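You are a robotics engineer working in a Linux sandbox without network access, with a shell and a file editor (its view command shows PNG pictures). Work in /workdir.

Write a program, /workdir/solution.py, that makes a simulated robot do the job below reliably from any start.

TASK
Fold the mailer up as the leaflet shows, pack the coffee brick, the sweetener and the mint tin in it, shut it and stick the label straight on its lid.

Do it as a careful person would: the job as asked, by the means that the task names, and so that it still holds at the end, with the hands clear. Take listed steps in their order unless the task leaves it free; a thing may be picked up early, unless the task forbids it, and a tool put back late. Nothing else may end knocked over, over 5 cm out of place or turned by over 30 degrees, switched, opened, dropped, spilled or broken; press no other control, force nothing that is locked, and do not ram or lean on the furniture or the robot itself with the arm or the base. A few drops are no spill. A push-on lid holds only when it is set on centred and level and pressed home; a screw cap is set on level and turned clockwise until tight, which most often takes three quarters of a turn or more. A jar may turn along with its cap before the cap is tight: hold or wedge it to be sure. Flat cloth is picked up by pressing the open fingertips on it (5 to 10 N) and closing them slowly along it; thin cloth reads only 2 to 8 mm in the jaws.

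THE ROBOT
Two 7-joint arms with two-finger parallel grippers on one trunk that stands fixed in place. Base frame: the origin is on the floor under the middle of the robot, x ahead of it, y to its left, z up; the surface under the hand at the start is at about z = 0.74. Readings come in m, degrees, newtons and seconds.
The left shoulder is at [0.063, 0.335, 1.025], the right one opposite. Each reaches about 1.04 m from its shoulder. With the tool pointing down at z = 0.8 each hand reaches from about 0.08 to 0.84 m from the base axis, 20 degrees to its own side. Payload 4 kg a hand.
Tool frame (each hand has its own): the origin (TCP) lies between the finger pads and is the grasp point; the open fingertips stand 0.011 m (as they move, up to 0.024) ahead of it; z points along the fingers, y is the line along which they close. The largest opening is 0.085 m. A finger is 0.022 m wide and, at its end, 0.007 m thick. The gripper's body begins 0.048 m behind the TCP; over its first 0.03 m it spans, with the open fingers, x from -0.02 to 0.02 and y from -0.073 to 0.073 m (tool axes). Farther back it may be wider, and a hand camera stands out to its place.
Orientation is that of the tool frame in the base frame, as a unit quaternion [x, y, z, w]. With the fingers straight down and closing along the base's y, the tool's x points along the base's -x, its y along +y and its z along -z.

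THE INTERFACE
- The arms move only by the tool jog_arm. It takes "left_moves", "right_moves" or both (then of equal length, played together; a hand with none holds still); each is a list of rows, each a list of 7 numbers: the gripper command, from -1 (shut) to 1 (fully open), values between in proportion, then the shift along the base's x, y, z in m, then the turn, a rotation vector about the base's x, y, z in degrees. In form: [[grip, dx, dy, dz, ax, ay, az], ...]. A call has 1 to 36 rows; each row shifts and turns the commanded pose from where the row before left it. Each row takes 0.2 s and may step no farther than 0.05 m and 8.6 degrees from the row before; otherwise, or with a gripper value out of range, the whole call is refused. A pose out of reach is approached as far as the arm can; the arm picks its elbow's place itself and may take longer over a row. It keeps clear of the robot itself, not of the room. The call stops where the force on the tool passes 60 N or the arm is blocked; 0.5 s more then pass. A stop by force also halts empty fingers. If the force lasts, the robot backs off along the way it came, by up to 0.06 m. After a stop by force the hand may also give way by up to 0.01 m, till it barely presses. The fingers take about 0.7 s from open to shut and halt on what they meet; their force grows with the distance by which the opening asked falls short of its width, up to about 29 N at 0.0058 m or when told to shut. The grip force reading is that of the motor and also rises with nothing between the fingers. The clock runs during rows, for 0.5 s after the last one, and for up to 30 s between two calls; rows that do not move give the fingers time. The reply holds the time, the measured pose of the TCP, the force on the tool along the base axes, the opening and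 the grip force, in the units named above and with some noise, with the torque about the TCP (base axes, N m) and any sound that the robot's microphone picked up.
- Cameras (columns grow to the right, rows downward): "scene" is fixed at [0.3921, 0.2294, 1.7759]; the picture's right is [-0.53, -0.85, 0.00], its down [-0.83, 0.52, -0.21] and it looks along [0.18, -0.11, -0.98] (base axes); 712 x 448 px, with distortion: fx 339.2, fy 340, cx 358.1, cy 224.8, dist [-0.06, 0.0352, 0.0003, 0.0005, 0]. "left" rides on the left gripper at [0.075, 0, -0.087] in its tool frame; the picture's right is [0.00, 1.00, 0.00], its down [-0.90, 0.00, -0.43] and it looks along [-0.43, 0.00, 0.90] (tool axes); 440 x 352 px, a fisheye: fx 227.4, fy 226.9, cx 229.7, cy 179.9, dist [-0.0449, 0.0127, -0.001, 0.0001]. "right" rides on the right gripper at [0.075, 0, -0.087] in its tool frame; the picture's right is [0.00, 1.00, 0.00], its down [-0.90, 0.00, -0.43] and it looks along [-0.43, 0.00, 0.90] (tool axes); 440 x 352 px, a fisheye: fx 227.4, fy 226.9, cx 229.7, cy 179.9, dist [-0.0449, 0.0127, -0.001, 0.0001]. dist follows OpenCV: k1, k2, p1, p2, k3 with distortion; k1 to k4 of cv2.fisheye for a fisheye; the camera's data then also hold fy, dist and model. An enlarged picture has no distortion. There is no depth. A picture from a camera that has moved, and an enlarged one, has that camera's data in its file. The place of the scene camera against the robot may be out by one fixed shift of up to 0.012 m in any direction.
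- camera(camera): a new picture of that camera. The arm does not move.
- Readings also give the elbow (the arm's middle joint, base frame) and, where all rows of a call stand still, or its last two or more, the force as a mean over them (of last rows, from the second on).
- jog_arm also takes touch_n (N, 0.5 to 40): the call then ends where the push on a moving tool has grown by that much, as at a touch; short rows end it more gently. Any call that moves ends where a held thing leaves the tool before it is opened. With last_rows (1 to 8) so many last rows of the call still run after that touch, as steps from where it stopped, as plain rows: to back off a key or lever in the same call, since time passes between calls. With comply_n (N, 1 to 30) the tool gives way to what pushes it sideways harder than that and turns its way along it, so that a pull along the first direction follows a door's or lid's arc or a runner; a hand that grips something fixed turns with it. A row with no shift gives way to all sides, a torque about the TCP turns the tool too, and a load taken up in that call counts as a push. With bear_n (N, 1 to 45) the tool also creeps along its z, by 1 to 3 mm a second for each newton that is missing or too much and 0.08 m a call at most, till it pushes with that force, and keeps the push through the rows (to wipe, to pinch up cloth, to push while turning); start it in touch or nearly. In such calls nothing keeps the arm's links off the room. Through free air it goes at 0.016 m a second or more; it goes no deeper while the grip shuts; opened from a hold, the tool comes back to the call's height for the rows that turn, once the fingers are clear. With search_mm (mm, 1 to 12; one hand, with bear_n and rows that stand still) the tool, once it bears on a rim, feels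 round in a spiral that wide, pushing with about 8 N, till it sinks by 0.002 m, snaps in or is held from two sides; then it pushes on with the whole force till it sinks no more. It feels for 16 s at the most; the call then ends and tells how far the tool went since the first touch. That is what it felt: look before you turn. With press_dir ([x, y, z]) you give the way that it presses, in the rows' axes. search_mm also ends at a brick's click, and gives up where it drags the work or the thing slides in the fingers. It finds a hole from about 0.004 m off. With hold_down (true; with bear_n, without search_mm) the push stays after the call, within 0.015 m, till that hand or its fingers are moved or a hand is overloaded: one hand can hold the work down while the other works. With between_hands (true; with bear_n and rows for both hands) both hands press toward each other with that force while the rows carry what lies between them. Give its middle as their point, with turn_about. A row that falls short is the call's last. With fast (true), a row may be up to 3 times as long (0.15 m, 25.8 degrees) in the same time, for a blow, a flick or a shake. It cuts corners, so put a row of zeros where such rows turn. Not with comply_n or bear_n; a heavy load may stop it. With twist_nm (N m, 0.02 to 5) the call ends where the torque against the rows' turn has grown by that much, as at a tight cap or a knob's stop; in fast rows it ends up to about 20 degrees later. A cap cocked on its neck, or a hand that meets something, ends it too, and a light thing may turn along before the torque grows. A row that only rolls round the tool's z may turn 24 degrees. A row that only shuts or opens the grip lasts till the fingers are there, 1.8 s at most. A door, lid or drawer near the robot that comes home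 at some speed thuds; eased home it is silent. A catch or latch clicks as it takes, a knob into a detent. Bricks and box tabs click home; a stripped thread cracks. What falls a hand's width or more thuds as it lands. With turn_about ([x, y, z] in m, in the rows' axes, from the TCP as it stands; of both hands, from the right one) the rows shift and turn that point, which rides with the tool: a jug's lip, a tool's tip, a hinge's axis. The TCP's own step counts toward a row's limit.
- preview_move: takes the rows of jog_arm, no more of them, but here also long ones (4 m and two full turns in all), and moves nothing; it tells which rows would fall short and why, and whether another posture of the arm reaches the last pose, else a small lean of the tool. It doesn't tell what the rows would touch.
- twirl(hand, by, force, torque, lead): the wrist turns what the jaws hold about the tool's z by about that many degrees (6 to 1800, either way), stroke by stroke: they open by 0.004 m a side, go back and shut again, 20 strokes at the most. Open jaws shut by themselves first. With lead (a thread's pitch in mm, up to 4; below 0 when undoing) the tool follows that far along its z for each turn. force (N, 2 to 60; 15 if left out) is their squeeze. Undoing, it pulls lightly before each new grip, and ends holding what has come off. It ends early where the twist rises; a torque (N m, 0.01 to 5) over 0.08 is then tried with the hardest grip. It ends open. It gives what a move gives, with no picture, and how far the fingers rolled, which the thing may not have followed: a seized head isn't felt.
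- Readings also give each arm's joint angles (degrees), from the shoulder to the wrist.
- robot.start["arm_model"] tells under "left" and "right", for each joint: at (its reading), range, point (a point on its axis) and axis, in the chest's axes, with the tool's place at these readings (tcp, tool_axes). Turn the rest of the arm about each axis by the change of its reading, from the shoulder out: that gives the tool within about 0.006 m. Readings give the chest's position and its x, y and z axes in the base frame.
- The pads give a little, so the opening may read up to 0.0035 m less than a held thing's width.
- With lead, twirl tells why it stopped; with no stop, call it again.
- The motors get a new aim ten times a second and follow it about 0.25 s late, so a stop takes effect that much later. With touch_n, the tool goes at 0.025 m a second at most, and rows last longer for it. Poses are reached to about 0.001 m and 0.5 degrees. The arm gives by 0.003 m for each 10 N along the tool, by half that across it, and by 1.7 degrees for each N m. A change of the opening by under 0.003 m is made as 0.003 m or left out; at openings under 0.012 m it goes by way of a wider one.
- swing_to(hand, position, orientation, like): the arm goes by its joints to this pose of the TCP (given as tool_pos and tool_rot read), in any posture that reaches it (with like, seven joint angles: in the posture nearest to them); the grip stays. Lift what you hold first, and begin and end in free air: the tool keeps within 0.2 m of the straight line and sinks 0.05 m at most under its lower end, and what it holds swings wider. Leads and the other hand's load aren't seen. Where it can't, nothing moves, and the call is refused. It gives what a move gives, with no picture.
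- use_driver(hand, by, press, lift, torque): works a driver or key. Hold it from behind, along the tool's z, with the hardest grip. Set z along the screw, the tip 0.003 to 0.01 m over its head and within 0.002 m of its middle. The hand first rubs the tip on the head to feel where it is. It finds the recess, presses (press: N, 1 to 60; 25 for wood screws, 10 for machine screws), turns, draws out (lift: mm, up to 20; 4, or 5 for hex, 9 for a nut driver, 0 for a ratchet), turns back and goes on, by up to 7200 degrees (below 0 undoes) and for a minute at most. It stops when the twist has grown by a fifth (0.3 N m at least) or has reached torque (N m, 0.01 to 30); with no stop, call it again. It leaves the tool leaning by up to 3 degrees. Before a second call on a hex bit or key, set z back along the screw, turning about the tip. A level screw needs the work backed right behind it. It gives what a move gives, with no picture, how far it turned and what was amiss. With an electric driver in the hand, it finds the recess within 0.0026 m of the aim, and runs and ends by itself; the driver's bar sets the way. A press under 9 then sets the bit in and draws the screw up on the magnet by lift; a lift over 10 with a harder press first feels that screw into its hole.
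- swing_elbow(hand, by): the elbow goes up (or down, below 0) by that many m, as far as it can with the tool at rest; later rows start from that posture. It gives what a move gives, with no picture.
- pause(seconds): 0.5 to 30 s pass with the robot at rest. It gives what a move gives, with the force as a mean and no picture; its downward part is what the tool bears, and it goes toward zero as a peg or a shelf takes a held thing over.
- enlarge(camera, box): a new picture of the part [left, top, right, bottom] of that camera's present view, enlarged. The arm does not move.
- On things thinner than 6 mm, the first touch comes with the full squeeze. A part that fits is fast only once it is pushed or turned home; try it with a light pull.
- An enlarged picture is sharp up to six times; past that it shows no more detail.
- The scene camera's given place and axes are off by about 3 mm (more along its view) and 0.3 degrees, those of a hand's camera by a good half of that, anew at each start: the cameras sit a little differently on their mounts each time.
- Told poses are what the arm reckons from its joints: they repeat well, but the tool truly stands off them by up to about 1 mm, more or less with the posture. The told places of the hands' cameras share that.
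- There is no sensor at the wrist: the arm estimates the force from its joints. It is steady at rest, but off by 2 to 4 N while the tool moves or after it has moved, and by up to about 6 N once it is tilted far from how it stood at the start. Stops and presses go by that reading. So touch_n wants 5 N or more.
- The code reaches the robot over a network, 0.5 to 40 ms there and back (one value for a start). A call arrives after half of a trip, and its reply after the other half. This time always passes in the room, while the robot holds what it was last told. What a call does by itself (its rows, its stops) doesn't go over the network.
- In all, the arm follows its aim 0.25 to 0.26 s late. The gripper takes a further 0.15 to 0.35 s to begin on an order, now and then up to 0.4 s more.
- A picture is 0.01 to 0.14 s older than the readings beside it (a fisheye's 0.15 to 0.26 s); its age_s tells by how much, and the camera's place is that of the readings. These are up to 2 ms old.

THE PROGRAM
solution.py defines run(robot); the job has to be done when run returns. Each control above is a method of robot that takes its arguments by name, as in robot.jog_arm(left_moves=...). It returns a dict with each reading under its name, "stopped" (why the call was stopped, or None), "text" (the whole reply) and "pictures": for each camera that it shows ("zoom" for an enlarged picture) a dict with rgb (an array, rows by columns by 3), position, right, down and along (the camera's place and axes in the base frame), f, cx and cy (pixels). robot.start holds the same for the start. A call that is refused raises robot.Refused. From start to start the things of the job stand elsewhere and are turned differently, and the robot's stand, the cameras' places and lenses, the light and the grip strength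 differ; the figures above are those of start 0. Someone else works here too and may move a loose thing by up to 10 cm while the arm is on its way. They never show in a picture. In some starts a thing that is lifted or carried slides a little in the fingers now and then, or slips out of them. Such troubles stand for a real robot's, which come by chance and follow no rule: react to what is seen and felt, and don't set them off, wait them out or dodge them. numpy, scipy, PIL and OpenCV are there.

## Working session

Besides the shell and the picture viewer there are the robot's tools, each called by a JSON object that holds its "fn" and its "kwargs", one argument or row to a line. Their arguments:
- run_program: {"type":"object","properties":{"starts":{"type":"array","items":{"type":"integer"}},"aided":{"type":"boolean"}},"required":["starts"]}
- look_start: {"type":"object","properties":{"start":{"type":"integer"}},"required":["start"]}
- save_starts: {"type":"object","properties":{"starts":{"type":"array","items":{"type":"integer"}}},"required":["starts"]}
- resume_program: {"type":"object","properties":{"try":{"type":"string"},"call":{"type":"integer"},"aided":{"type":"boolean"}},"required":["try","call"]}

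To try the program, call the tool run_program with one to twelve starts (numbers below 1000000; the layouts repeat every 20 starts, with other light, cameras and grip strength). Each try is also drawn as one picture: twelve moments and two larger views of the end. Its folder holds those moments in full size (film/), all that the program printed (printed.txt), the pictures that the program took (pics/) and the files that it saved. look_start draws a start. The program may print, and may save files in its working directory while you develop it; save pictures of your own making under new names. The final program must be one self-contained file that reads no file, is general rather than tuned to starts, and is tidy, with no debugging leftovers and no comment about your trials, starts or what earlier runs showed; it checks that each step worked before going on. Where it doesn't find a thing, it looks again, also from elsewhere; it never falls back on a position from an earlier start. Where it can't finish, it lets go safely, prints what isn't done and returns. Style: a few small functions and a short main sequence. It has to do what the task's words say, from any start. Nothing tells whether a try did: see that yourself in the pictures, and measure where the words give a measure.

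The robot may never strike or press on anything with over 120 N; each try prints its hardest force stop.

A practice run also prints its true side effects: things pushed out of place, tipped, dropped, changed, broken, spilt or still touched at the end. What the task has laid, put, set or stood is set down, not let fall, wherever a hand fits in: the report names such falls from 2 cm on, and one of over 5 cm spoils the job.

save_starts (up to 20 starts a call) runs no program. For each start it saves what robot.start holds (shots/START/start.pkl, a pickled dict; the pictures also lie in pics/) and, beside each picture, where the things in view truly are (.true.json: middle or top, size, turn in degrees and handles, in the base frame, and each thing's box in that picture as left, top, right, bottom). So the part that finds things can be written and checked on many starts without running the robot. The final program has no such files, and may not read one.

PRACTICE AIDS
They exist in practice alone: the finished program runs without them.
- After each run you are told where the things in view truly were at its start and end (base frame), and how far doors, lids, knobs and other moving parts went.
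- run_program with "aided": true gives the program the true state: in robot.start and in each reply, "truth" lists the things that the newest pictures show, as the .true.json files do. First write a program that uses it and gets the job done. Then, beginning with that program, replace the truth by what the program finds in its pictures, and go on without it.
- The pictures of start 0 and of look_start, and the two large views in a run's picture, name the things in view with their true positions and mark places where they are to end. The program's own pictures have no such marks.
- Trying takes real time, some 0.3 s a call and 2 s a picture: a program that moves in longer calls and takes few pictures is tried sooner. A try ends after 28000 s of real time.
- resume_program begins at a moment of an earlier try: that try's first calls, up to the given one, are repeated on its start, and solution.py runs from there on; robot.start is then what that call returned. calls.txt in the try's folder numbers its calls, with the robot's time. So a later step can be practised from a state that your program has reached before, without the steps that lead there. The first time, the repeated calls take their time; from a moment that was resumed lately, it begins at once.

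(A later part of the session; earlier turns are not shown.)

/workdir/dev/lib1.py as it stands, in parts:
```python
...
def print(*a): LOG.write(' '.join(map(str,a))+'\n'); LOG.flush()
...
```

```bash
cd /workdir; cat dev/s2.py; cat dev/s3.py; cat dev/e5.py; cat dev/e8.py; cat dev/e8b.py; cat dev/ortho.py; cat dev/kin.py; cat last.sh mont.py
```

```text
LEAN=tool((0,0.4,-1),(0,1,0))
def pick(b,h,name,R0,w):
    t=b.T[name]; p=b.loc(t['centre']); a=t['yaw']-b.T['mailer']['yaw']-90 if 'tin' not in name else 0
    a=(a+90)%180-90; R=rot(Z,a)@R0
    b.go(h,[(-280,-60,140),(p[0],p[1],130,R,80)]); b.go(h,(p[0],p[1],7),speed=0.12); f0=b.last[h+'_contact_force'][2]; b.go(h,(0,),wait=3); b.rep('grip '+name,[h])
    b.go(h,(p[0],p[1],120),wait=3); b.rep('lifted',[h])
def put(b,h,R,x,y,w,slide=None):
    b.go(h,[(-280,-60,130,R),(x,y-35,130),(x,y,85)]); b.go(h,(x,y,10),speed=0.08); b.rep('down',[h])
    if slide is not None: b.go(h,(slide,y,10),speed=0.05); x=slide
    b.go(h,(x,y,9),speed=0.03); b.go(h,(w+5,),wait=2); b.rep('put',[h]); b.go(h,[(x,y,80),(x,y-35,130)]); 
def pack(b):
    h='left'
    b.swing(h,(-300,-30,170),LEAN,80)
    pick(b,h,'coffee brick',LEAN,48); put(b,h,LEAN,-34,2,48)
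    pick(b,h,'sweetener',LEAN,46); put(b,h,LEAN,32,2,46,11)
    R=tool((0,0,-1),(-1,0,0)); pick(b,h,'mint tin',R,51); put(b,h,R,65,-4,51,47)
    b.go(h,(-250,-50,200)); b.shot('packed',c=(0,0,30),half=0.17); b.rep('packed'); b.frame()
def wall_hold(b,h,s):
    b.go(h,[(s*200,-40,170,tool((-s*0.62,0,-1),(s,0,0)),60),(s*112,-15,130)]); hold(b,h,s*104,-15,z=62,n=32,side=(s*8,0)); b.rep('hold',[h])
def wing(b,h,s,peak=184):
    def at(a,r=48,z=130):
        az=np.interp(a,[0,60,160],[0,10,50]); o=np.interp(a,[0,60,160],[8,6,4])
        return (s*(92.5+r*cos(a)-o*sin(a)*-1),66.5-r*sin(a)+o*cos(a),z,tool((-s*cos(az),sin(az),-0.75),Z))
    b.go(h,[(s*230,60,190,at(0)[3],0),(s*190,100,165),(s*143,95,130)])
    for A in ((0,20,45,70,90,120,145,165,peak),):
        b.go(h,[at(a) for a in A],speed=0.08); b.rep('wing%d'%A[-1],[h])
    b.go(h,[at(a) for a in (160,140,115,90,75)]+[(s*200,-20,190)],speed=0.1); b.rep('rest',[h])

def shut_lid(b,h):
    H=np.array([66.5,70.1])
    def clamp(al,psi,r=48,w=82):
        L=np.array([-cos(al),sin(al)]); N=np.array([sin(al),cos(al)]); C=H+129.6*L
        f=180-al+psi; F=C+r*np.array([cos(f),sin(f)])+1.2*np.array([sin(f),-cos(f)])
        q=F-H-1.2*N; u=q@L-np.sqrt(w*w-(q@N)**2); B=H+u*L+1.2*N
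        d=unit(B-F); a=np.array([d[1],-d[0]]); c=(F+B)/2+a*12.5
        return (0,c[0],c[1],tool((0,a[0],a[1]),(1,0,0)),w)
    R=tool((0,0,-1),(1,0,0))
    def back(al,u): return (0,66.5-u*cos(al)+1.2*sin(al)-41,70.1+u*sin(al)+1.2*cos(al)-12.5,R,82)
    b.go(h,[(230,0,240,R,82),(0,42,250),(0,42,172)])
    b.go(h,[back(*a) for a in ((88,112),(78,112),(68,112),(58,108),(50,90))],speed=0.06); b.rep('lid')
    for a in ((46,90),(40,96),(34,104),(30,109),(26,109),(22,107,38)):
        b.go(h,clamp(*a),speed=0.04)
    def down(al,u,t):
        B=H+u*np.array([-cos(al),sin(al)])+1.2*np.array([sin(al),cos(al)]); a=np.array([sin(t),-cos(t)]); c=B-42*np.array([cos(t),sin(t)])+12.5*a
        return (0,*c,tool((0,*a),(1,0,0)),84)
    for a in ((18,56,0),(12,56,-4),(6,56,-7),(0,56,-10),(-4,56,-10),(-8,56,-10)): b.go(h,down(*a),speed=0.04); b.rep('home',[h])
    b.go(h,(0,-35,110)); b.rep('off',[h]); assert b.T['mailer lid']['now']>80; b.go(h,(0,-50,110,R,0),wait=2); b.go(h,(0,-50,75),speed=0.05); b.go(h,(0,-50,62),speed=0.03,wait=3); b.rep('press',[h]); b.go(h,[(0,-50,150),(250,-50,200)]); b.shot('shut',c=(0,0,80),half=0.15); b.rep('shut',[h])
def fold_flap(b,h):
    R=tool((0,0,-1),(1,0,0)); f=lambda y,z,w=60:(0,y+w/2,z-6,R,w)
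    b.go(h,[(230,0,290,R,60),(200,120,290),f(85,290),f(80,246)])
    b.go(h,[f(y,z) for y,z in ((58,244),(42,238),(28,222),(20,200),(20,178),(26,160))],speed=0.06); b.rep('flap',[h])
    b.go(h,(0,55,150,30),speed=0.04,wait=1); b.rep('c30',[h]); b.go(h,(0,64,150,0),speed=0.04,wait=3); b.rep('c0',[h])
    b.go(h,(0,50,152,50),wait=2); b.go(h,[f(24,165),f(18,185),f(18,215),f(18,240),(230,0,250)],speed=0.1); b.shot('flap',c=(0,0,100),half=0.2); b.rep('rest',[h])
def fold_flap(b,h):
    R=tool((0,0,-1),(1,0,0)); f=lambda y,z,w=60:(0,y+w/2,z-6,R,w)
    b.go(h,[(230,0,290,R,60),(200,120,290),f(85,290),f(80,246)])
    b.go(h,[f(y,z) for y,z in ((58,244),(42,238),(28,222),(20,200),(20,178),(24,166))],speed=0.06); b.rep('flap',[h])
    b.go(h,[f(18,185),f(18,215),f(18,240),f(18,270),(230,0,270)],speed=0.1); b.shot('flap',c=(0,0,100),half=0.2); b.rep('rest',[h])
def shut_lid(b,h):
    H=np.array([66.5,70.1])
    def clamp(al,psi,r=48,w=82):
        L=np.array([-cos(al),sin(al)]); N=np.array([sin(al),cos(al)]); C=H+129.6*L
        f=180-al+psi; F=C+r*np.array([cos(f),sin(f)])+1.2*np.array([sin(f),-cos(f)])
        q=F-H-1.2*N; u=q@L-np.sqrt(w*w-(q@N)**2); B=H+u*L+1.2*N
        d=unit(B-F); a=np.array([d[1],-d[0]]); c=(F+B)/2+a*12.5
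        return (0,c[0],c[1],tool((0,a[0],a[1]),(1,0,0)),w)
    R=tool((0,0,-1),(1,0,0))
    def down(al,u,t):
        B=H+u*np.array([-cos(al),sin(al)])+1.2*np.array([sin(al),cos(al)]); a=np.array([sin(t),-cos(t)]); c=B-42*np.array([cos(t),sin(t)])+12.5*a
        return (0,*c,tool((0,*a),(1,0,0)),84)
    b.go(h,[(230,0,270,R,84),(0,42,270),(0,42,200)])
    for a in ((88,122,0),(78,120,-3),(70,118,-10),(60,112,-18)): b.go(h,down(*a),speed=0.06); b.rep('lid',[h])
    for a in ((50,55),(46,70),(40,90),(34,104),(30,109),(26,109),(22,107,38)):
        b.go(h,clamp(*a),speed=0.04); b.rep('clamp',[h])
    for a in ((18,56,0),(12,56,-4),(6,56,-7),(0,56,-10),(-4,56,-10),(-8,56,-10)): b.go(h,down(*a),speed=0.04); b.rep('home',[h])
    b.go(h,(0,-35,110)); b.rep('off',[h])
def main(b):
    b.only=('lid','tf','llw','rlw')
    b.note(b.r.camera(camera='scene')); b.frame()
    wall_hold(b,'left',-1)
    fold_flap(b,'right')
    b.swing('right',(230,0,200),tool((-1,0,-0.75),Z),0)
    wing(b,'right',1)
    unhold(b,'left',130); b.sync('left'); b.go('left',(-230,-30,200)); b.frame()
    b.swing('right',(200,-40,170),tool((-0.62,0,-1),(1,0,0)),60)
    wall_hold(b,'right',1)
    b.swing('left',(-230,0,200),tool((1,0,-0.75),Z),0)
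    wing(b,'left',-1)
    unhold(b,'right',130); b.sync('right'); b.go('right',(230,-30,200)); b.frame()
    b.swing('left',(-200,-40,170),tool((0.62,0,-1),(-1,0,0)),60)
    wall_hold(b,'left',-1)
    shut_lid(b,'right')
    for t in (1,2,4,15):
        b.pause(t); b.note(b.r.camera(camera='scene')); b.rep('t',[])
    unhold(b,'left',130); b.sync('left'); b.go('left',(-230,-30,200)); b.go('right',(230,-30,200))
    for t in (1,30):
        b.pause(t); b.note(b.r.camera(camera='scene')); b.rep('t',[])
    b.shot('end',c=(0,0,80),half=0.15)
def LR(beta,a,flip=1):
    f=np.array([0,cos(beta),-sin(beta)]); return tool(cos(a)*f+sin(a)*X,(cos(a)*X-sin(a)*f)*np.sign(a)*flip)
def lab(b,tag='',h='right'):
    b.note(b.r.camera(camera=h)); t=b.T['label']; s=lambda v:','.join('%.0f'%e for e in v); f=b.now.get('label feeder')
    print(tag,'t=%.1f'%b.last['clock'],'tip',s(b.loc(b.pose(h)[0])),'F',s(b.R.T@b.last[h+'_contact_force']),'o%.1f'%(b.last[h+'_opening']*1000),b.last[h+'_finger_force'],'label',s(b.loc(t['centre'])),t['yaw'],t['tilt'],t['foot_top_z'],f and s(b.loc(f['centre'])))
def main(b):
    b.only=('x',); h='right'
    if 'label' not in b.T: b.note(b.r.camera(camera=h))
    b.on('label'); k=int(round(b.T['label']['centre'][0]*100))
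    B,A,x,flip={48:(18,-45,0,1),38:(25,-45,0,1),68:(35,-45,0,1),66:(25,-45,26,1)}.get(k,(45,-50,45)); print(B,A,x)
    def at(s,n,x=x,yf=-15.8,z=75,B=B,back=0):
        R=LR(B,A,flip); return (*(np.array([x,yf-s*cos(B)+n*sin(B),z+s*sin(B)+n*cos(B)])-R[:,2]*back),R)
    op=2*(31.7*sin(B)+5+3)
    w=at(50,3); b.swing(h,np.add(w[:3],(0,0,60)),w[3],op)
    b.go(h,[w,at(16,3)],speed=0.08); lab(b,'in')
    b.go(h,[(0,),at(19,6),at(22,12)],speed=0.03); lab(b,'lift')
    b.go(h,at(16,0,z=160,yf=-10,B=40),wait=3); lab(b,'up')
    y0=35.5-15.8
    b.go(h,[at(16,0,B=40,z=75+z,yf=y0+63.3-np.sqrt(63.3**2-min(z,50)**2)) for z in (70,50,42,35,25,15,5)],speed=0.06,wait=10); lab(b,'laid')
    b.go(h,(*at(16,3,z=80,yf=y0,B=40),12),wait=2); lab(b,'open')
    b.go(h,at(50,3,z=80,yf=y0,B=40),speed=0.04); lab(b,'out')
    b.go(h,at(50,3,z=130,yf=y0,B=40,back=30)); lab(b,'away')
def LR(beta,a,flip=1):
    f=np.array([0,cos(beta),-sin(beta)]); return tool(cos(a)*f+sin(a)*X,(cos(a)*X-sin(a)*f)*np.sign(a)*flip)
def lab(b,tag='',h='right'):
    b.note(b.r.camera(camera=h)); t=b.T['label']; s=lambda v:','.join('%.0f'%e for e in v); f=b.now.get('label feeder')
    print(tag,'t=%.1f'%b.last['clock'],'tip',s(b.loc(b.pose(h)[0])),'F',s(b.R.T@b.last[h+'_contact_force']),'o%.1f'%(b.last[h+'_opening']*1000),b.last[h+'_finger_force'],'label',s(b.loc(t['centre'])),t['yaw'],t['tilt'],t['foot_top_z'],f and s(b.loc(f['centre'])))
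def main(b):
    b.only=('x',); h='right'
    if 'label' not in b.T: b.note(b.r.camera(camera=h))
    b.on('label'); k=int(round(b.T['label']['centre'][0]*100))
    B,A,x,flip={48:(25,-45,27,1),38:(18,-45,27,1),68:(35,-45,27,1),47:(30,-45,30,1),65:(25,-45,23,1),72:(30,-35,27,1),52:(30,-45,27,1),45:(25,-45,30,1)}[k]; print(B,A,x)
    def at(s,n,x=x,yf=-15.8,z=75,B=B,back=0):
        R=LR(B,A,flip); return (*(np.array([x,yf-s*cos(B)+n*sin(B),z+s*sin(B)+n*cos(B)])-R[:,2]*back),R)
    op=2*(31.7*sin(B)+5+3)
    w=at(50,3); b.swing(h,np.add(w[:3],(0,0,60)),w[3],op)
    b.go(h,[w,at(16,3)],speed=0.08); lab(b,'in')
    b.go(h,[(0,),at(19,6),at(22,12)],speed=0.03); lab(b,'lift')
    if b.last[h+'_contact_force'][2]>-8: b.go(h,at(16,0,z=160,yf=-10,B=40),wait=3); lab(b,'up'); return
    b.go(h,at(16,3))
    for B2 in (45,60,75):
        b.go(h,[at(16,0,z=78,B=B2),at(16,0,z=85,B=B2)],speed=0.04,wait=5); lab(b,'B%d'%B2)
import pickle,json,glob,sys,numpy as np,cv2
src=open('/workdir/dev/lib1.py').read().split('TIP=')[0]; exec(src)
def truth(s):
    T={}
    for f in glob.glob(f'/workdir/shots/{s}/pics/*.true.json'):
        j=json.load(open(f))
        for t in (j if isinstance(j,list) else j['things']): T[t['name'] if 'capsule' not in t['name'] else t['name']+str(t['centre'])]=t
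    return T
def start(s): return pickle.load(open(f'/workdir/shots/{s}/start.pkl','rb'))
def ortho(p,z=0.74,res=0.004):
    x,y=np.meshgrid(np.arange(1.1,0.1,-res),np.arange(0.62,-0.62,-res),indexing='ij')
    uv=project(p,np.stack([x,y,0*x+z],-1)).astype(np.float32)
    return cv2.remap(np.asarray(p['rgb']),uv[...,0],uv[...,1],cv2.INTER_LINEAR)
if __name__=='__main__':
    ims=[]
    for s in range(20):
        st=start(s); p=st['pictures']['scene']; o=ortho(p).copy(); T=truth(s)
        for x in (0.2,0.4,0.6,0.8): cv2.line(o,(0,int((1.1-x)/0.004)),(12,int((1.1-x)/0.004)),(255,0,0),1)
        cv2.putText(o,str(s),(14,16),0,0.6,(255,255,0),2); ims.append(o)
        print(s,np.round(p['position'],2).tolist(),round(p['f']),[(n[:9],np.round(t['centre'][:2],2).tolist()) for n,t in T.items() if 'leaflet' in n and 'mailer' in n],sorted({n.split('[')[0] for n in T if not n.startswith('mailer') and 'capsule' not in n and 'pod' not in n}-{'label','label feeder','mint tin','sweetener','coffee brick'}) if s<2 else '')
    Image.fromarray(np.vstack([np.hstack(ims[i:i+5]) for i in range(0,20,5)])).save('/tmp/a.png')
import numpy as np,pickle
from scipy.spatial.transform import Rotation as Rot
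from scipy.optimize import least_squares
D=pickle.load(open('/workdir/shots/0/start.pkl','rb')); AM=D['arm_model']; CH=np.array([0,0,1.025])
def fk(h,q,pts=False):
    m=AM[h]; R=np.eye(3); t=np.zeros(3); P=[]
    for a,p,d in zip(np.array(m['axis']),np.array(m['point']),np.radians(np.array(q)-m['at'])):
        P.append(R@p+t+CH)
        r=Rot.from_rotvec(a/np.linalg.norm(a)*d).as_matrix(); t=t+R@(p-r@p); R=R@r
    T=R@np.array(m['tool_axes']).T; p=R@np.array(m['tcp'])+t+CH
    return (p,T,np.array(P)) if pts else (p,T)
def ik(h,tip,R,q0=None,j3=0):
    lim=np.array(AM[h]['range']); t=tip-R[:,2]*0.0235; w=t-R[:,2]*0.31; sg=1 if h=='right' else -1
    best=None
    for j7 in ((0,120,-120) if q0 is None else (None,)):
        q=np.array([np.degrees(np.arctan2(sg*w[1]+0.335,w[0]-0.06)),40,j3,85,0,55,j7],float) if q0 is None else np.clip(q0,lim[:,0]+1e-3,lim[:,1]-1e-3)
        def f(x):
            p,T=fk(h,x); return np.r_[(p-t)*1000,Rot.from_matrix(T@R.T).as_rotvec()*300,(x[2]-q[2])*0.01]
        s=least_squares(f,q,bounds=(lim[:,0],lim[:,1])); e=np.linalg.norm(s.fun[:6])
        if best is None or e<best[1]-0.05: best=(s.x,e)
    return best
def tool(along,cam):
    z=np.array(along,float); z/=np.linalg.norm(z); x=np.array(cam,float)-z*np.dot(cam,z); x/=np.linalg.norm(x); return np.column_stack([x,np.cross(z,x),z])
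RM=Rot.from_euler('z',-90,degrees=True).as_matrix()
def chk(h,c,p,along,cam):
    q,e=ik(h,np.array([c[0],c[1],0.74])+RM@np.array(p)/1000,RM@tool(along,cam)); print(h[0],c,p,along,cam,np.round(q).astype(int),'err %.1f'%e)
if __name__=='__main__':
    print(fk('right',AM['right']['at'])[0],fk('left',AM['left']['at'])[0])
    for xc in (0.40,0.42,0.44,0.46):
        for l in (0,0.36,0.7,1):
            chk('right',(xc,0),(45,346,0),(-l,0,-1),(0,1,0))
#!/bin/bash
# usage: last.sh [cols width pics...]
d=$(ls -d /workdir/runs/* | tail -1); cd $d; echo $d; cat log.txt | cut -c1-220
rm -f /tmp/a.png; if [ $# -gt 0 ]; then c=$1; w=$2; shift; shift; if [ $# -eq 0 ]; then set -- $(ls *.png | grep -v film); fi; python3 /workdir/mont.py $c $w $(ls $@ halt.png 2>/dev/null | uniq); fi
import sys
from PIL import Image, ImageDraw
import os
def mont(files,out,cols=2,w=712,label=True):
    ims=[Image.open(f).convert('RGB') for f in files]
    ims=[im.resize((w,int(im.size[1]*w/im.size[0])),Image.LANCZOS) for im in ims]
    h=max(im.size[1] for im in ims)
    W=Image.new('RGB',(w*cols,h*((len(ims)+cols-1)//cols)))
    for j,im in enumerate(ims):
        if label:
            d=ImageDraw.Draw(im); t=os.path.basename(files[j])[:-4]
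            d.rectangle([0,0,7*len(t),12],fill=(0,0,0)); d.text((2,0),t,fill=(255,255,0))
        W.paste(im,((j%cols)*w,(j//cols)*h))
    W.save(out)
if __name__=='__main__':
    mont(sys.argv[3:],'/tmp/a.png',int(sys.argv[1]),int(sys.argv[2]))
```

```bash
cd /workdir; cat dev/e4.py dev/e3.py | head -80; ls shots/0/pics; python3 - <<'E'
import json
j=json.load(open('/workdir/shots/0/pics/000_scene.true.json'))
for t in (j if isinstance(j,list) else j['things']): print(json.dumps(t)[:330])
E
python3 dev/ortho.py >/dev/null; cat dev/col.py
```

```text
def main(b):
    b.only=('lid','tf','llw','rlw')
    b.note(b.r.camera(camera='scene')); b.frame()
    b.go('right',(250,-60,200))
    pack(b)
    wall_hold(b,'left',-1)
    fold_flap(b,'right')
    b.swing('right',(230,0,200),tool((-1,0,-0.75),Z),0)
    wing(b,'right',1)
    unhold(b,'left',130); b.sync('left'); b.go('left',(-230,-30,200)); b.frame()
    b.swing('right',(200,-40,170),tool((-0.62,0,-1),(1,0,0)),60)
    wall_hold(b,'right',1)
    b.swing('left',(-230,0,200),tool((1,0,-0.75),Z),0)
    wing(b,'left',-1)
    unhold(b,'right',130); b.sync('right'); b.go('right',(230,-30,200)); b.frame()
    b.swing('left',(-200,-40,170),tool((0.62,0,-1),(-1,0,0)),60)
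    wall_hold(b,'left',-1)
    shut_lid(b,'right')
    unhold(b,'left',130); b.sync('left'); b.go('left',(-230,-30,200)); b.pause(10); b.shot('end',c=(0,0,80),half=0.15); b.rep('end')
    t=b.T['label']; p=b.loc(t['centre']); b.shot('label',c=p,half=0.1)
    b.swing('right',p+(0,-130,60),tool((0,1,-0.6),Z),60); b.shot('l1',cam='right')
    b.swing('right',p+(-130,-40,60),tool((1,0,-0.6),Z),60); b.shot('l2',cam='right')
def run(robot):
    b=Bot(robot); b.frame(); P,D=b.P,b.D
    c=np.array([0.46,-0.27,0.74])
    b.swing("right",c+Z*0.12,tool(-Z,X),-1)
    for g in (-1,):
      for ax,angs in ((1,(0,-8,-16,-30,-45,8,16,30)),(0,(8,16,25,35,-8,-16,-25,-35,0))):
        for a in angs:
            R0=tool(-Z,X); R=rot(R0[:,ax],a)@R0
            w=(0.011 if ax==1 else 0.0065)*abs(np.sin(np.radians(a)))
            b.move(right=[(c+Z*0.02,R,g),(c+Z*(w+0.003),)])
            b.move(right=(c+Z*(w-0.004),),speed=0.01,wait=1)
            p,Rm=b.pose('right'); n=Rm.T@(-Z)
            print(ax,a,'n',n,'h %.2f'%((p[2]-0.74)*1000),'F',b.last['right_contact_force'])
000_left.json
000_left.png
000_left.true.json
000_right.json
000_right.png
000_right.true.json
000_scene.json
000_scene.png
000_scene.true.json
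{"name": "mailer", "centre": [0.476, 0.004, 0.741], "size": [0.206, 0.133, 0.003], "yaw": -96.0, "tilt": 0, "foot_top_z": [0.74, 0.743], "box": [369, 203, 447, 270]}
{"name": "coffee brick", "centre": [0.489, 0.33, 0.751], "size": [0.082, 0.048, 0.023], "yaw": -136.0, "tilt": 0, "foot_top_z": [0.74, 0.763], "box": [300, 279, 330, 300]}
{"name": "mailer inside", "top": [0.48, 0.003, 0.743], "size": [0.162, 0.106], "yaw": -96.0}
{"name": "sweetener", "centre": [0.625, 0.252, 0.75], "size": [0.076, 0.046, 0.021], "yaw": -131.0, "tilt": 0, "foot_top_z": [0.74, 0.761], "box": [300, 227, 328, 247]}
{"name": "mint tin", "centre": [0.842, 0.275, 0.75], "size": [0.051, 0.051, 0.021], "yaw": -68.0, "tilt": 0, "foot_top_z": [0.74, 0.761], "box": [265, 175, 282, 193]}
{"name": "label", "centre": [0.725, -0.242, 0.815], "size": [0.095, 0.095, 0.0], "yaw": -113.0, "tilt": 0, "foot_top_z": [0.814, 0.816], "box": [414, 109, 450, 141]}
{"name": "mailer right wall top", "centre": [0.458, -0.171, 0.741], "moves": "turns", "axis": [-0.99, 0.11, 0.0], "pivot": [0.458, -0.168, 0.741], "now": 0.0, "shut_open": [90.0, 0.0], "box": [446, 194, 468, 231]}
{"name": "mailer right back ear", "centre": [0.562, -0.136, 0.741], "handles": [[0.555, -0.16, 0.741]], "moves": "turns", "axis": [-0.99, 0.11, 0.0], "pivot": [0.567, -0.107, 0.741], "now": 0.0, "shut_open": [90.0, 0.0], "box": [417, 182, 442, 203]}
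{"name": "mailer right outer wall", "centre": [0.462, -0.134, 0.741], "moves": "turns", "axis": [-0.99, 0.11, 0.0], "pivot": [0.465, -0.099, 0.741], "now": 0.0, "shut_open": [90.0, 0.0], "box": [427, 194, 467, 241]}
{"name": "mailer right inner wall", "centre": [0.454, -0.208, 0.741], "handles": [[0.451, -0.234, 0.741]], "moves": "turns", "axis": [-0.99, 0.11, 0.0], "pivot": [0.457, -0.175, 0.741], "now": 0.0, "shut_open": [90.0, 0.0], "box": [448, 187, 485, 229]}
{"name": "mailer left inner wall", "centre": [0.499, 0.216, 0.741], "handles": [[0.502, 0.242, 0.741]], "moves": "turns", "axis": [0.99, -0.11, 0.0], "pivot": [0.495, 0.182, 0.741], "now": 0.0, "shut_open": [90.0, 0.0], "box": [328, 242, 365, 289]}
{"name": "mailer right lid wing", "centre": [0.664, -0.135, 0.741], "handles": [[0.675, -0.162, 0.741]], "moves": "turns", "axis": [-0.99, 0.11, 0.0], "pivot": [0.664, -0.109, 0.741], "now": 0.0, "shut_open": [90.0, 0.0], "box": [396, 152, 422, 185]}
{"name": "mailer left wall top", "centre": [0.495, 0.178, 0.741], "moves": "turns", "axis": [0.99, -0.11, 0.0], "pivot": [0.495, 0.175, 0.741], "now": 0.0, "shut_open": [90.0, 0.0], "box": [347, 242, 367, 280]}
{"name": "mailer right front ear", "centre": [0.363, -0.115, 0.741], "handles": [[0.365, -0.14, 0.741]], "moves": "turns", "axis": [-0.99, 0.11, 0.0], "pivot": [0.365, -0.085, 0.741], "now": -0.0, "shut_open": [90.0, 0.0], "box": [447, 234, 472, 260]}
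{"name": "mailer back wall", "centre": [0.577, -0.007, 0.741], "moves": "turns", "axis": [-0.11, -0.99, 0.0], "pivot": [0.543, -0.003, 0.741], "now": -0.0, "shut_open": [90.0, 0.0], "box": [360, 185, 426, 231]}
{"name": "mailer left outer wall", "centre": [0.491, 0.141, 0.741], "moves": "turns", "axis": [0.99, -0.11, 0.0], "pivot": [0.487, 0.106, 0.741], "now": 0.0, "shut_open": [90.0, 0.0], "box": [348, 231, 388, 280]}
import sys; sys.path.insert(0,'dev')
from ortho import *
def samp(p,P):
    uv=project(p,P).astype(np.float32); ok=(uv[:,0]>2)&(uv[:,0]<p['rgb'].shape[1]-3)&(uv[:,1]>2)&(uv[:,1]<p['rgb'].shape[0]-3)&((P-p['position'])@np.array(p['along'])>0.05)
    return np.asarray(p['rgb'])[uv[ok,1].round().astype(int),uv[ok,0].round().astype(int)].astype(float)
rng=np.random.default_rng(0)
for s in range(20):
    st=start(s); T=truth(s); m=T['mailer']; R=rot(Z,m['yaw'])
    card=np.array([*m['centre'][:2],0.742])+(np.c_[rng.uniform(-90,90,400),rng.uniform(-120,320,400),np.zeros(400)]/1000)@R.T
    tab=np.c_[rng.uniform(.4,.75,1500),rng.uniform(-.5,.3,1500),np.full(1500,.74)]
    o='%2d'%s
    for c in ('scene','left','right'):
        p=st['pictures'][c]; a=samp(p,card); t=samp(p,tab); L=lambda v:np.log((v[:,0]+8)/(v[:,2]+8))
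        a=a[L(a)>0.25]; t=t[L(t)<-0.12]
        f=lambda v:'%3d,%3d,%3d %5.2f %5.2f %5.2f'%(*np.median(v,0),*np.percentile(L(v),[5,50,95])) if len(v)>10 else ' '*29
        o+=' | '+f(a)+' ; '+f(t)
    print(o)
ims=[np.hstack([np.asarray(start(s)['pictures'][c]['rgb']) for c in ('left','right')]) for s in (0,4,8,12,16,19)]
Image.fromarray(np.vstack([np.hstack(ims[i:i+2]) for i in (0,2,4)])).save('/tmp/a.png')
print({k:(v if k!='rgb' else v.shape) for k,v in start(0)['pictures']['left'].items()}); print(open('runs/053_start2/pics/428_zoom.json').read()); print(Image.open('runs/053_start2/pics/428_zoom.png').size); print(list(start(0).keys()))
```

View /tmp/a.png

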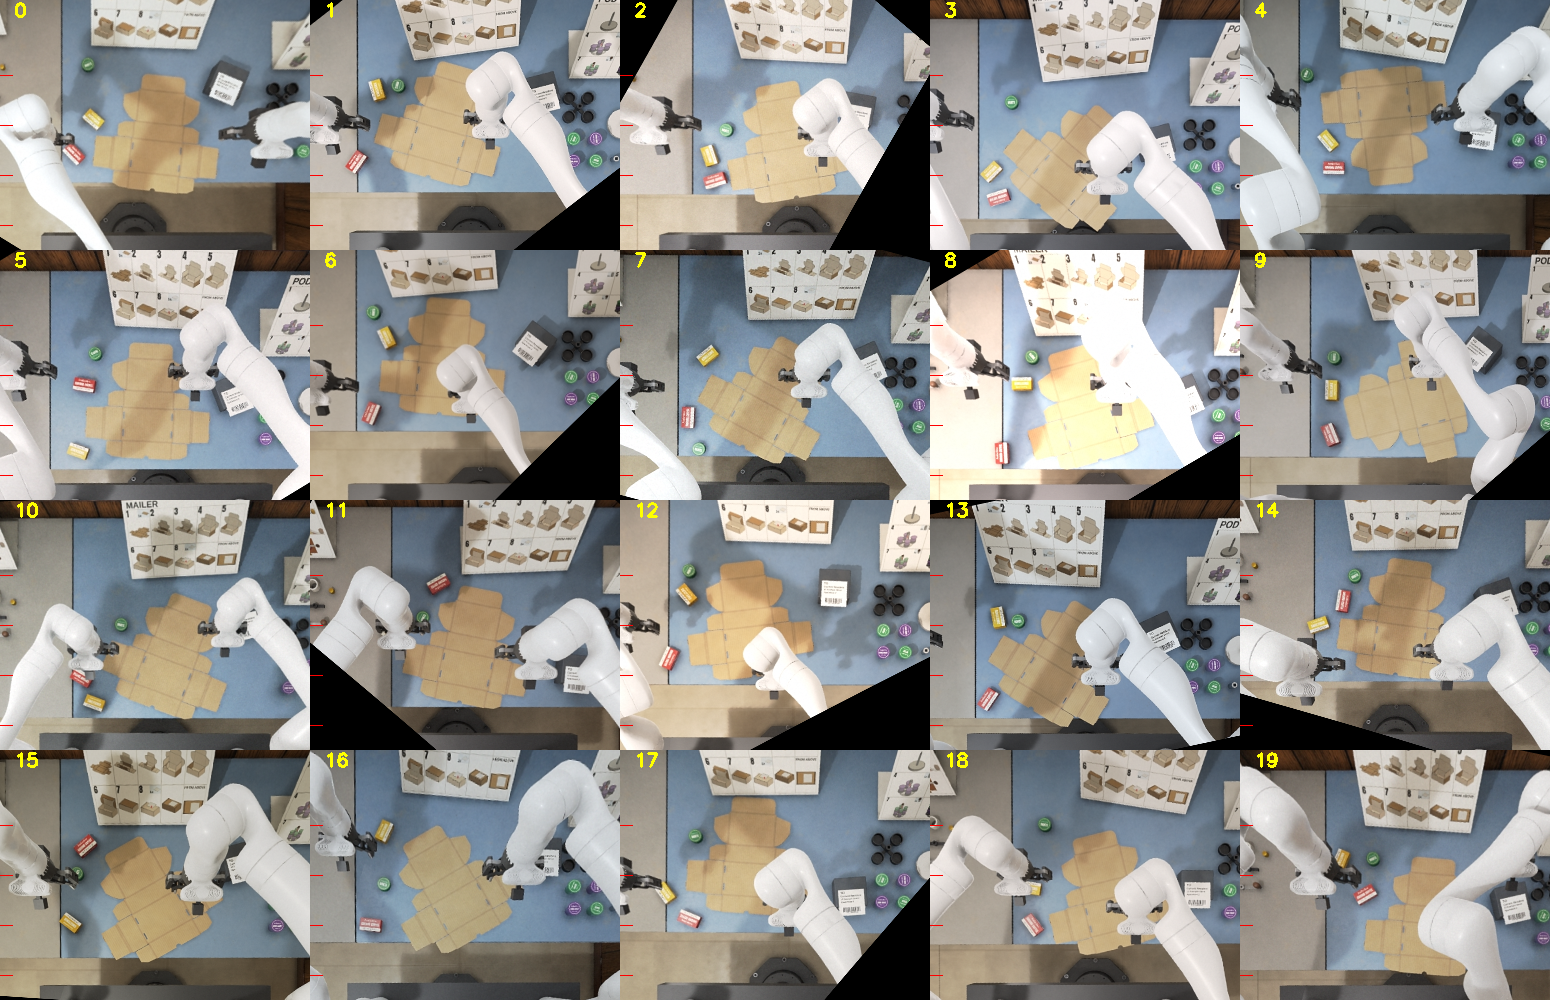

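```bash
cd /workdir; grep -h -B1 -A1 "STOP" runs/*/log.txt | cut -c1-150 | grep -A1 -B1 "held thing" | head -30; grep -h "TEXT" runs/*/log.txt | cut -c1-220 | sort | uniq -c | sort -rn | head -12; ls runs | tr '\n' ' ' | cut -c1-1500; echo; head -c 700 runs/053_start2/calls.txt
```

```text
half #26 t=286 | r [87.8  1.6 23.7] e[-2.4  1.6  2.5] F[-2.7 -0.4  5.2] o70.4 || [0. 0.] -90.0 0 bw=82 fw=85 lfe=-12 rbe=112 rfe=88 riw=24 row=80 rwt=
   STOP stopped in row 3 (right hand): the held thing left the tool; the commanded pose is now the
pinch #28 t=288 | r [92.1  2.2 26.1] e[0. 0. 0.] F[-1.3 -2.   6.6] o70.0 || [ 1. -0.] -90.0 0 bw=81 fw=85 lfe=-12 rbe=105 rfe=88 riw=26 row=76 rwt=77
   STOP stopped in row 3 (right hand): the held thing left the tool; the commanded pose is now the
   STOP stopped in row 3 (right hand): the held thing left the tool; the commanded pose is now the
done #32 t=296 | r [138.6 -13.4  90. ] e[0. 0. 0.] F[ 1.5 -0.6 -0.4] o51.2 || [-18.   2.] -90.0 0 bw=80 fw=85 lfe=-12 rbe=80 rfe=86 riw=16 row=49 rwt=
--
roll #18 t=287 | r [77.   0.3 51. ] e[-7.2  0.3 12. ] F[-6.4 -6.5 27.9] o55.2 || [0. 0.] -90.0 0 bw=77 fw=80 lfe=-12 rfe=106 riw=97 row=92 rwt=16
   STOP stopped in row 1 (right hand): the held thing left the tool; the commanded pose is now the
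roll #20 t=289 | r [83.8  0.6 32.5] e[0. 0. 0.] F[ 1.8 -1.9  3.8] o48.4 || [0. 0.] -90.0 0 bw=79 fw=81 lfe=-12 rfe=90 riw=112 row=89 rwt=33
--
roll #87 t=312 | r 91,1,23 e -2,1,0 F -4,-0,2 o25.6 || [-1.  0.] -90.0 0 bw=91 fw=91 lbe=-37 lfe=-26 rbe=90 rfe=90 riw=133 row=90 rwt=28
   STOP stopped in row 2 (right hand): the held thing left the tool; the commanded pose is now the
pinch #90 t=315 | r 100,1,15 e -0,1,0 F 3,0,2 o9.2 || [0. 0.] -90.0 0 bw=91 fw=91 lbe=-37 lfe=-26 rbe=90 rfe=90 riw=122 row=90 rwt=58
--
   STOP stopped in row 3 (right hand): the held thing left the tool; the commanded pose is now the
c16 #2 t=314 | r 97,1,21 e -0,1,1 F 1,-1,4 o18.0 || [ 1. -0.] -90.0 0 bw=91 fw=91 lbe=-37 lfe=-26 rbe=90 rfe=90 riw=127 row=90 rwt=43
--
   STOP stopped in row 3 (right hand): the held thing left the tool; the commanded pose is now the
c16 #2 t=314 | r 97,0,21 e -0,0,1 F 2,-1,3 o18.0 || [ 1. -0.] -90.0 0 bw=91 fw=91 lbe=-37 lfe=-26 rbe=90 rfe=90 riw=127 row=90 rwt=43
--
   STOP stopped in row 3 (right hand): the held thing left the tool; the commanded pose is now the
c11 #3 t=316 | r 99,0,20 e -0,1,0 F -0,-0,1 o12.8 || [ 1. -0.] -90.0 0 bw=91 fw=91 lbe=-37 lfe=-26 rbe=90 rfe=90 riw=124 row=90 rwt=51
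--
c11 #58 t=476 | l -98,1,23 e 2,1,3 F 1,0,1 o12.4 || [1. 1.] -90.0 0 fw=91 lbe=90 lfe=90 liw=124 low=90 lwt=52 rbe=90 rfe=90 riw=88 row=90
   STOP stopped in row 6 (left hand): the held thing left the tool; the commanded pose is now the 
shut #61 t=481 | l -99,0,12 e 1,0,7 F 0,-4,14 o9.6 || [ 2. -0.] -90.0 0 fw=91 lbe=90 lfe=90 liw=121 low=90 lwt=59 rbe=90 rfe=90 riw=88 row=90
--
v22 #66 t=701 | r -1,-16,75 e -1,1,3 F 1,-0,4 o84.0 || [0. 0.] -94.0 0 fw=90 llw=90 lid=64 rlw=94 tf=110
   STOP stopped in row 3 (right hand): the held thing left the tool; the commanded pose is now the
      2    TEXT right hand out of reach, approached as far as the arm can: row 3 (row 3: the arm would meet the other arm; short by 0.009 m and 0.0 degrees)
      2    TEXT right hand out of reach, approached as far as the arm can: row 1 (row 1: the arm would meet the other arm; short by 0.016 m and 0.0 degrees)
      2    TEXT left hand out of reach, approached as far as the arm can: row 3 (row 3: joint 7 at its end (1 is at the shoulder); short by 0.005 m and 0.0 degrees)
      2    TEXT heard: click, click
      1    TEXT right hand out of reach, approached as far as the arm can: row 7 (row 7: the arm would meet the robot's body; short by 0.001 m and 0.0 degrees)
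      1    TEXT right hand out of reach, approached as far as the arm can: row 6 (row 6: joint 6, 7 at its end (1 is at the shoulder); short by 0.02 m and 1.0 degrees)
      1    TEXT right hand out of reach, approached as far as the arm can: row 6 (row 6: joint 4 at its end (1 is at the shoulder); short by 0.002 m and 3.0 degrees)
      1    TEXT right hand out of reach, approached as far as the arm can: row 4 (row 4: joint 6 at its end (1 is at the shoulder); short by 0.019 m and 0.0 degrees)
      1    TEXT right hand out of reach, approached as far as the arm can: row 28 (row 28: the arm would meet the other arm; short by 0.008 m and 5.0 degrees)
      1    TEXT right hand out of reach, approached as far as the arm can: row 24 (row 24: the arm would meet the other arm; short by 0.01 m and 6.0 degrees)
      1    TEXT right hand out of reach, approached as far as the arm can: row 13 (row 13: joint 6, 7 at its end (1 is at the shoulder); short by 0.012 m and 7.0 degrees)
      1    TEXT right hand out of reach, approached as far as the arm can: row 10 (row 10: the arm would meet the other arm; short by 0.01 m and 0.0 degrees)
002_start10 003_start10 004_start12 005_start12 006_start12 007_start12 008_start12 009_start12 010_start12 011_start12 012_start12 013_start12 014_start12 015_start12 016_start12 017_start2 018_start2 019_start2 020_start2 021_start2 022_start2 023_start2 024_start2 025_start2 026_start2 027_start2 028_start2 029_start2 030_start2 031_start2 032_start2 033_start2 034_start2 035_start2 036_start2 037_start2 038_start2 039_start2 040_start2 041_start2 042_start2 043_start2 044_start2 045_start2 046_start2 047_start2 048_start2 049_start2 050_start2 051_start2 052_start2 053_start2 054_start2 055_start2 056_start2 057_start2 058_start2 059_start2 060_start3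 061_start3 062_start3 063_start0 064_start3 065_start3 066_start2 067_start2 068_start2 069_start2 070_start2 071_start2 072_start2 073_start2 074_start2 075_start2 076_start10 076_start13 076_start17 076_start3 076_start5 076_start8 077_start10 077_start16 077_start2 077_start3 078_start3 079_start11 079_start14 079_start3 079_start6 080_start11 080_start14 080_start3 080_start6 081_start0 081_start11 081_start13 081_start19 081_start3 081_start6 081_start8 081_start9 

1 14.6 s swing_to
2 16.3 s jog_arm
3 28.9 s swing_to
4 30.6 s jog_arm
5 31.7 s jog_arm
6 33.4 s jog_arm
7 35.2 s jog_arm
8 37.1 s jog_arm
9 39.0 s jog_arm
10 49.8 s swing_to
11 51.1 s jog_arm
12 52.6 s jog_arm
13 53.7 s jog_arm
14 54.8 s jog_arm
15 56.2 s jog_arm
16 57.1 s jog_arm
17 59.4 s jog_arm
18 62.3 s jog_arm
19 63.4 s jog_arm
20 64.6 s jog_arm
21 65.5 s jog_arm
22 67.8 s jog_arm
23 71.3 s jog_arm
24 72.8 s jog_arm
25 74.4 s jog_arm
26 77.5 s jog_arm
27 78.2 s jog_arm
28 88.7 s pause
29 90.9 s jog_arm
30 93.4 s jog_arm
31 95.0 s jog_arm
32 101.5 s swing_to
33 103.0 s jog_arm
34 104.5 s jog_arm
35 105.7 s jog_arm
36 106.8 s jog_arm
37 108.3 s jog_arm
38 109.2 s jog_arm
39 111.5 s jog_a
```

```bash
cd /workdir; for d in runs/0[3-5]*; do echo $d $(wc -l < $d/log.txt) $(ls $d/pics | wc -l) $(tail -1 $d/log.txt | cut -c1-60); done 2>/dev/null | tail -28; cat dev/e2.py | head -60
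```

```text
runs/032_start2 36 20 rest #100 t=242 | r 190,11,110 e -0,1,-0 F 0,0,1 o0.0 || [-7
runs/033_start2 4 4 HALT #10 t=263 | l -38,-2,10 e 1,0,1 F -1,-1,6 o0.0 | r 206,
runs/034_start2 17 30 done #46 t=308 | r 251,-51,200 e 1,-1,-0 F 0,-1,-0 o50.4 ||
runs/035_start2 10 12 #132 t=411 || [ 1.9 -1.2] -84.0 0 bw=88 fw=83 lbe=-17 lfe=-
runs/036_start2 17 30 done #46 t=310 | r 250,-51,199 e 0,-1,-1 F -0,-0,-0 o50.0 ||
runs/037_start2 17 32 done #47 t=308 | r 250,-50,200 e 0,0,-0 F -0,0,0 o50.4 || [
runs/038_start2 28 58 rest20 t=548 [-0. -1.] -90.0 0 fw=92 lfe=-31 rfe=-31 [ 0.4
runs/039_start2 38 48 done #94 t=320 | r 248,-50,199 e -2,0,-1 F -1,-1,2 o49.6 ||
runs/040_start2 12 10 done #16 t=330 | r 249,-50,199 e -1,0,-1 F -0,0,-0 o30.4 ||
runs/041_start2 14 10 done #17 t=332 | r 248,-51,199 e -2,-1,-1 F 1,0,1 o30.4 || [
runs/042_start2 30 6 done #30 t=358 | r 248,-50,200 e -1,0,-0 F 1,-1,1 o0.0 || [-
runs/043_start2 28 24 end #70 t=503 | l -254,-53,192 e -4,-3,-8 F -1,2,-2 o30.4 |
runs/044_start2 22 8 HALT #45 t=595 | l -103,-16,76 e 3,9,22 F -3,-0,28 o0.0 | r
runs/045_start2 31 18 HALT #81 t=673 | l -104,-16,77 e 2,7,17 F -2,2,4 o0.0 | r -1
runs/046_start2 38 30 end #79 t=726 | l -229,-31,200 e 1,-1,-0 F 1,1,1 o0.0 | r 25
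runs/047_start2 13 6 HALT #21 t=712 | l -106,-10,67 e -1,9,19 F -0,2,5 o60.0 | r
runs/048_start2 6 22 lid #15 t=707 | l -104,-16,63 e -0,-1,-1 F -2,-5,30 o65.6 |
runs/049_start2 18 6 HALT #28 t=718 | l -104,-13,64 e -4,7,16 F -1,1,6 o60.0 | r
runs/050_start2 43 14 end #102 t=744 | l -230,-30,200 e 0,-0,0 F -0,2,1 o58.8 | r
runs/051_start2 9 18 [('mailer', {'name': 'mailer', 'centre': [0.497, -0.002, 0.7
runs/052_start2 40 20 t #75 t=782 || [3. 1.] -89.0 0 llw=89 rlw=89 tf=-57
runs/053_start2 40 20 t #75 t=783 || [ 2. -0.] -90.0 0 llw=89 lid=91 rlw=89
runs/054_start2 5 6 HALT #4 t=802 | l -242,-51,203 e 0,0,0 F 1,3,2 o85.2 | r 60,
runs/055_start2 0 4
runs/056_start2 11 38 {'name': 'label', 'centre': [0.546, -0.312, 0.859], 'size':
runs/057_start2 23 42 label [ 2.7 42.1 118. ] -100.0 26 [0.095, 0.095, 0.0]
runs/058_start2 26 50 label [ 0. 0. 75.] -100.0 0 [0.814, 0.816] feeder [-0.2
runs/059_start2 23 18 HALT #34 t=64 | l 0,-16,98 e 0,0,0 F 1,1,4 o0.4 | r 20,62,81
def run(robot):
    b=Bot(robot); b.frame(); P,D=b.P,b.D
    PP={}
    def look(name,c,half):
        r=b.note(robot.camera(camera='left')); p=r['pictures']['left']; PP[name+'_full']=(p,b.pose('right'))
        u,v=project(p,c); w=half*p['f']/np.linalg.norm(c-p['position'])
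        r=b.note(robot.enlarge(camera='left',box=[int(max(0,u-w*1.25)),int(max(0,v-w)),int(min(440,u+1.25*w)),int(min(352,v+w))]))
        PP[name]=(r['pictures']['zoom'],b.pose('right')); Image.fromarray(PP[name][0]['rgb']).save(name+'.png')
    c=np.array([0.55,-0.05,0.95])
    look_dir=np.array([0,-1,0.])
    RL=tool(rot(X,-25.5)@look_dir*1,[0,0,1]) if (rot(X,-25.5)@look_dir)[2]>0 else tool(rot(X,25.5)@look_dir,[0,0,1])
    RL=tool([0,-1,0],[0,0,1])
    b.move(left=(c+[0,0.25,0.03],RL,1),right=(c,tool(-Z,-X),-1),wait=3); b.rep('x')
    print(b.last['left_joint angles'],b.last['right_joint angles'])
    look('shut_side',c+[0,0,0.1],0.16)
    b.move(right=(None,None,1),wait=5)
    look('open_side',c+[0,0,0.1],0.16)
    b.move(right=(None,tool(-Z,Y),1),wait=5)
    look('open_front',c+[0,0,0.1],0.16)
    b.move(right=(None,None,-1),wait=5)
    look('shut_front',c+[0,0,0.1],0.16)
    b.move(left=(c+[0,0.06,-0.06],RL,1),wait=3); b.rep('x')
    look('tip_front',c+[0,0,0.015],0.04)
    b.move(right=(None,None,-0.6),wait=5)
    look('tip_front2',c+[0,0,0.015],0.04)
    b.move(left=(c+[0,0.1,-0.06],RL,1),right=(None,tool(-Z,-X),-1),wait=5)
    look('tip_side',c+[0,0,0.015],0.04)
    pickle.dump(PP,open('P.pkl','wb'))
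```

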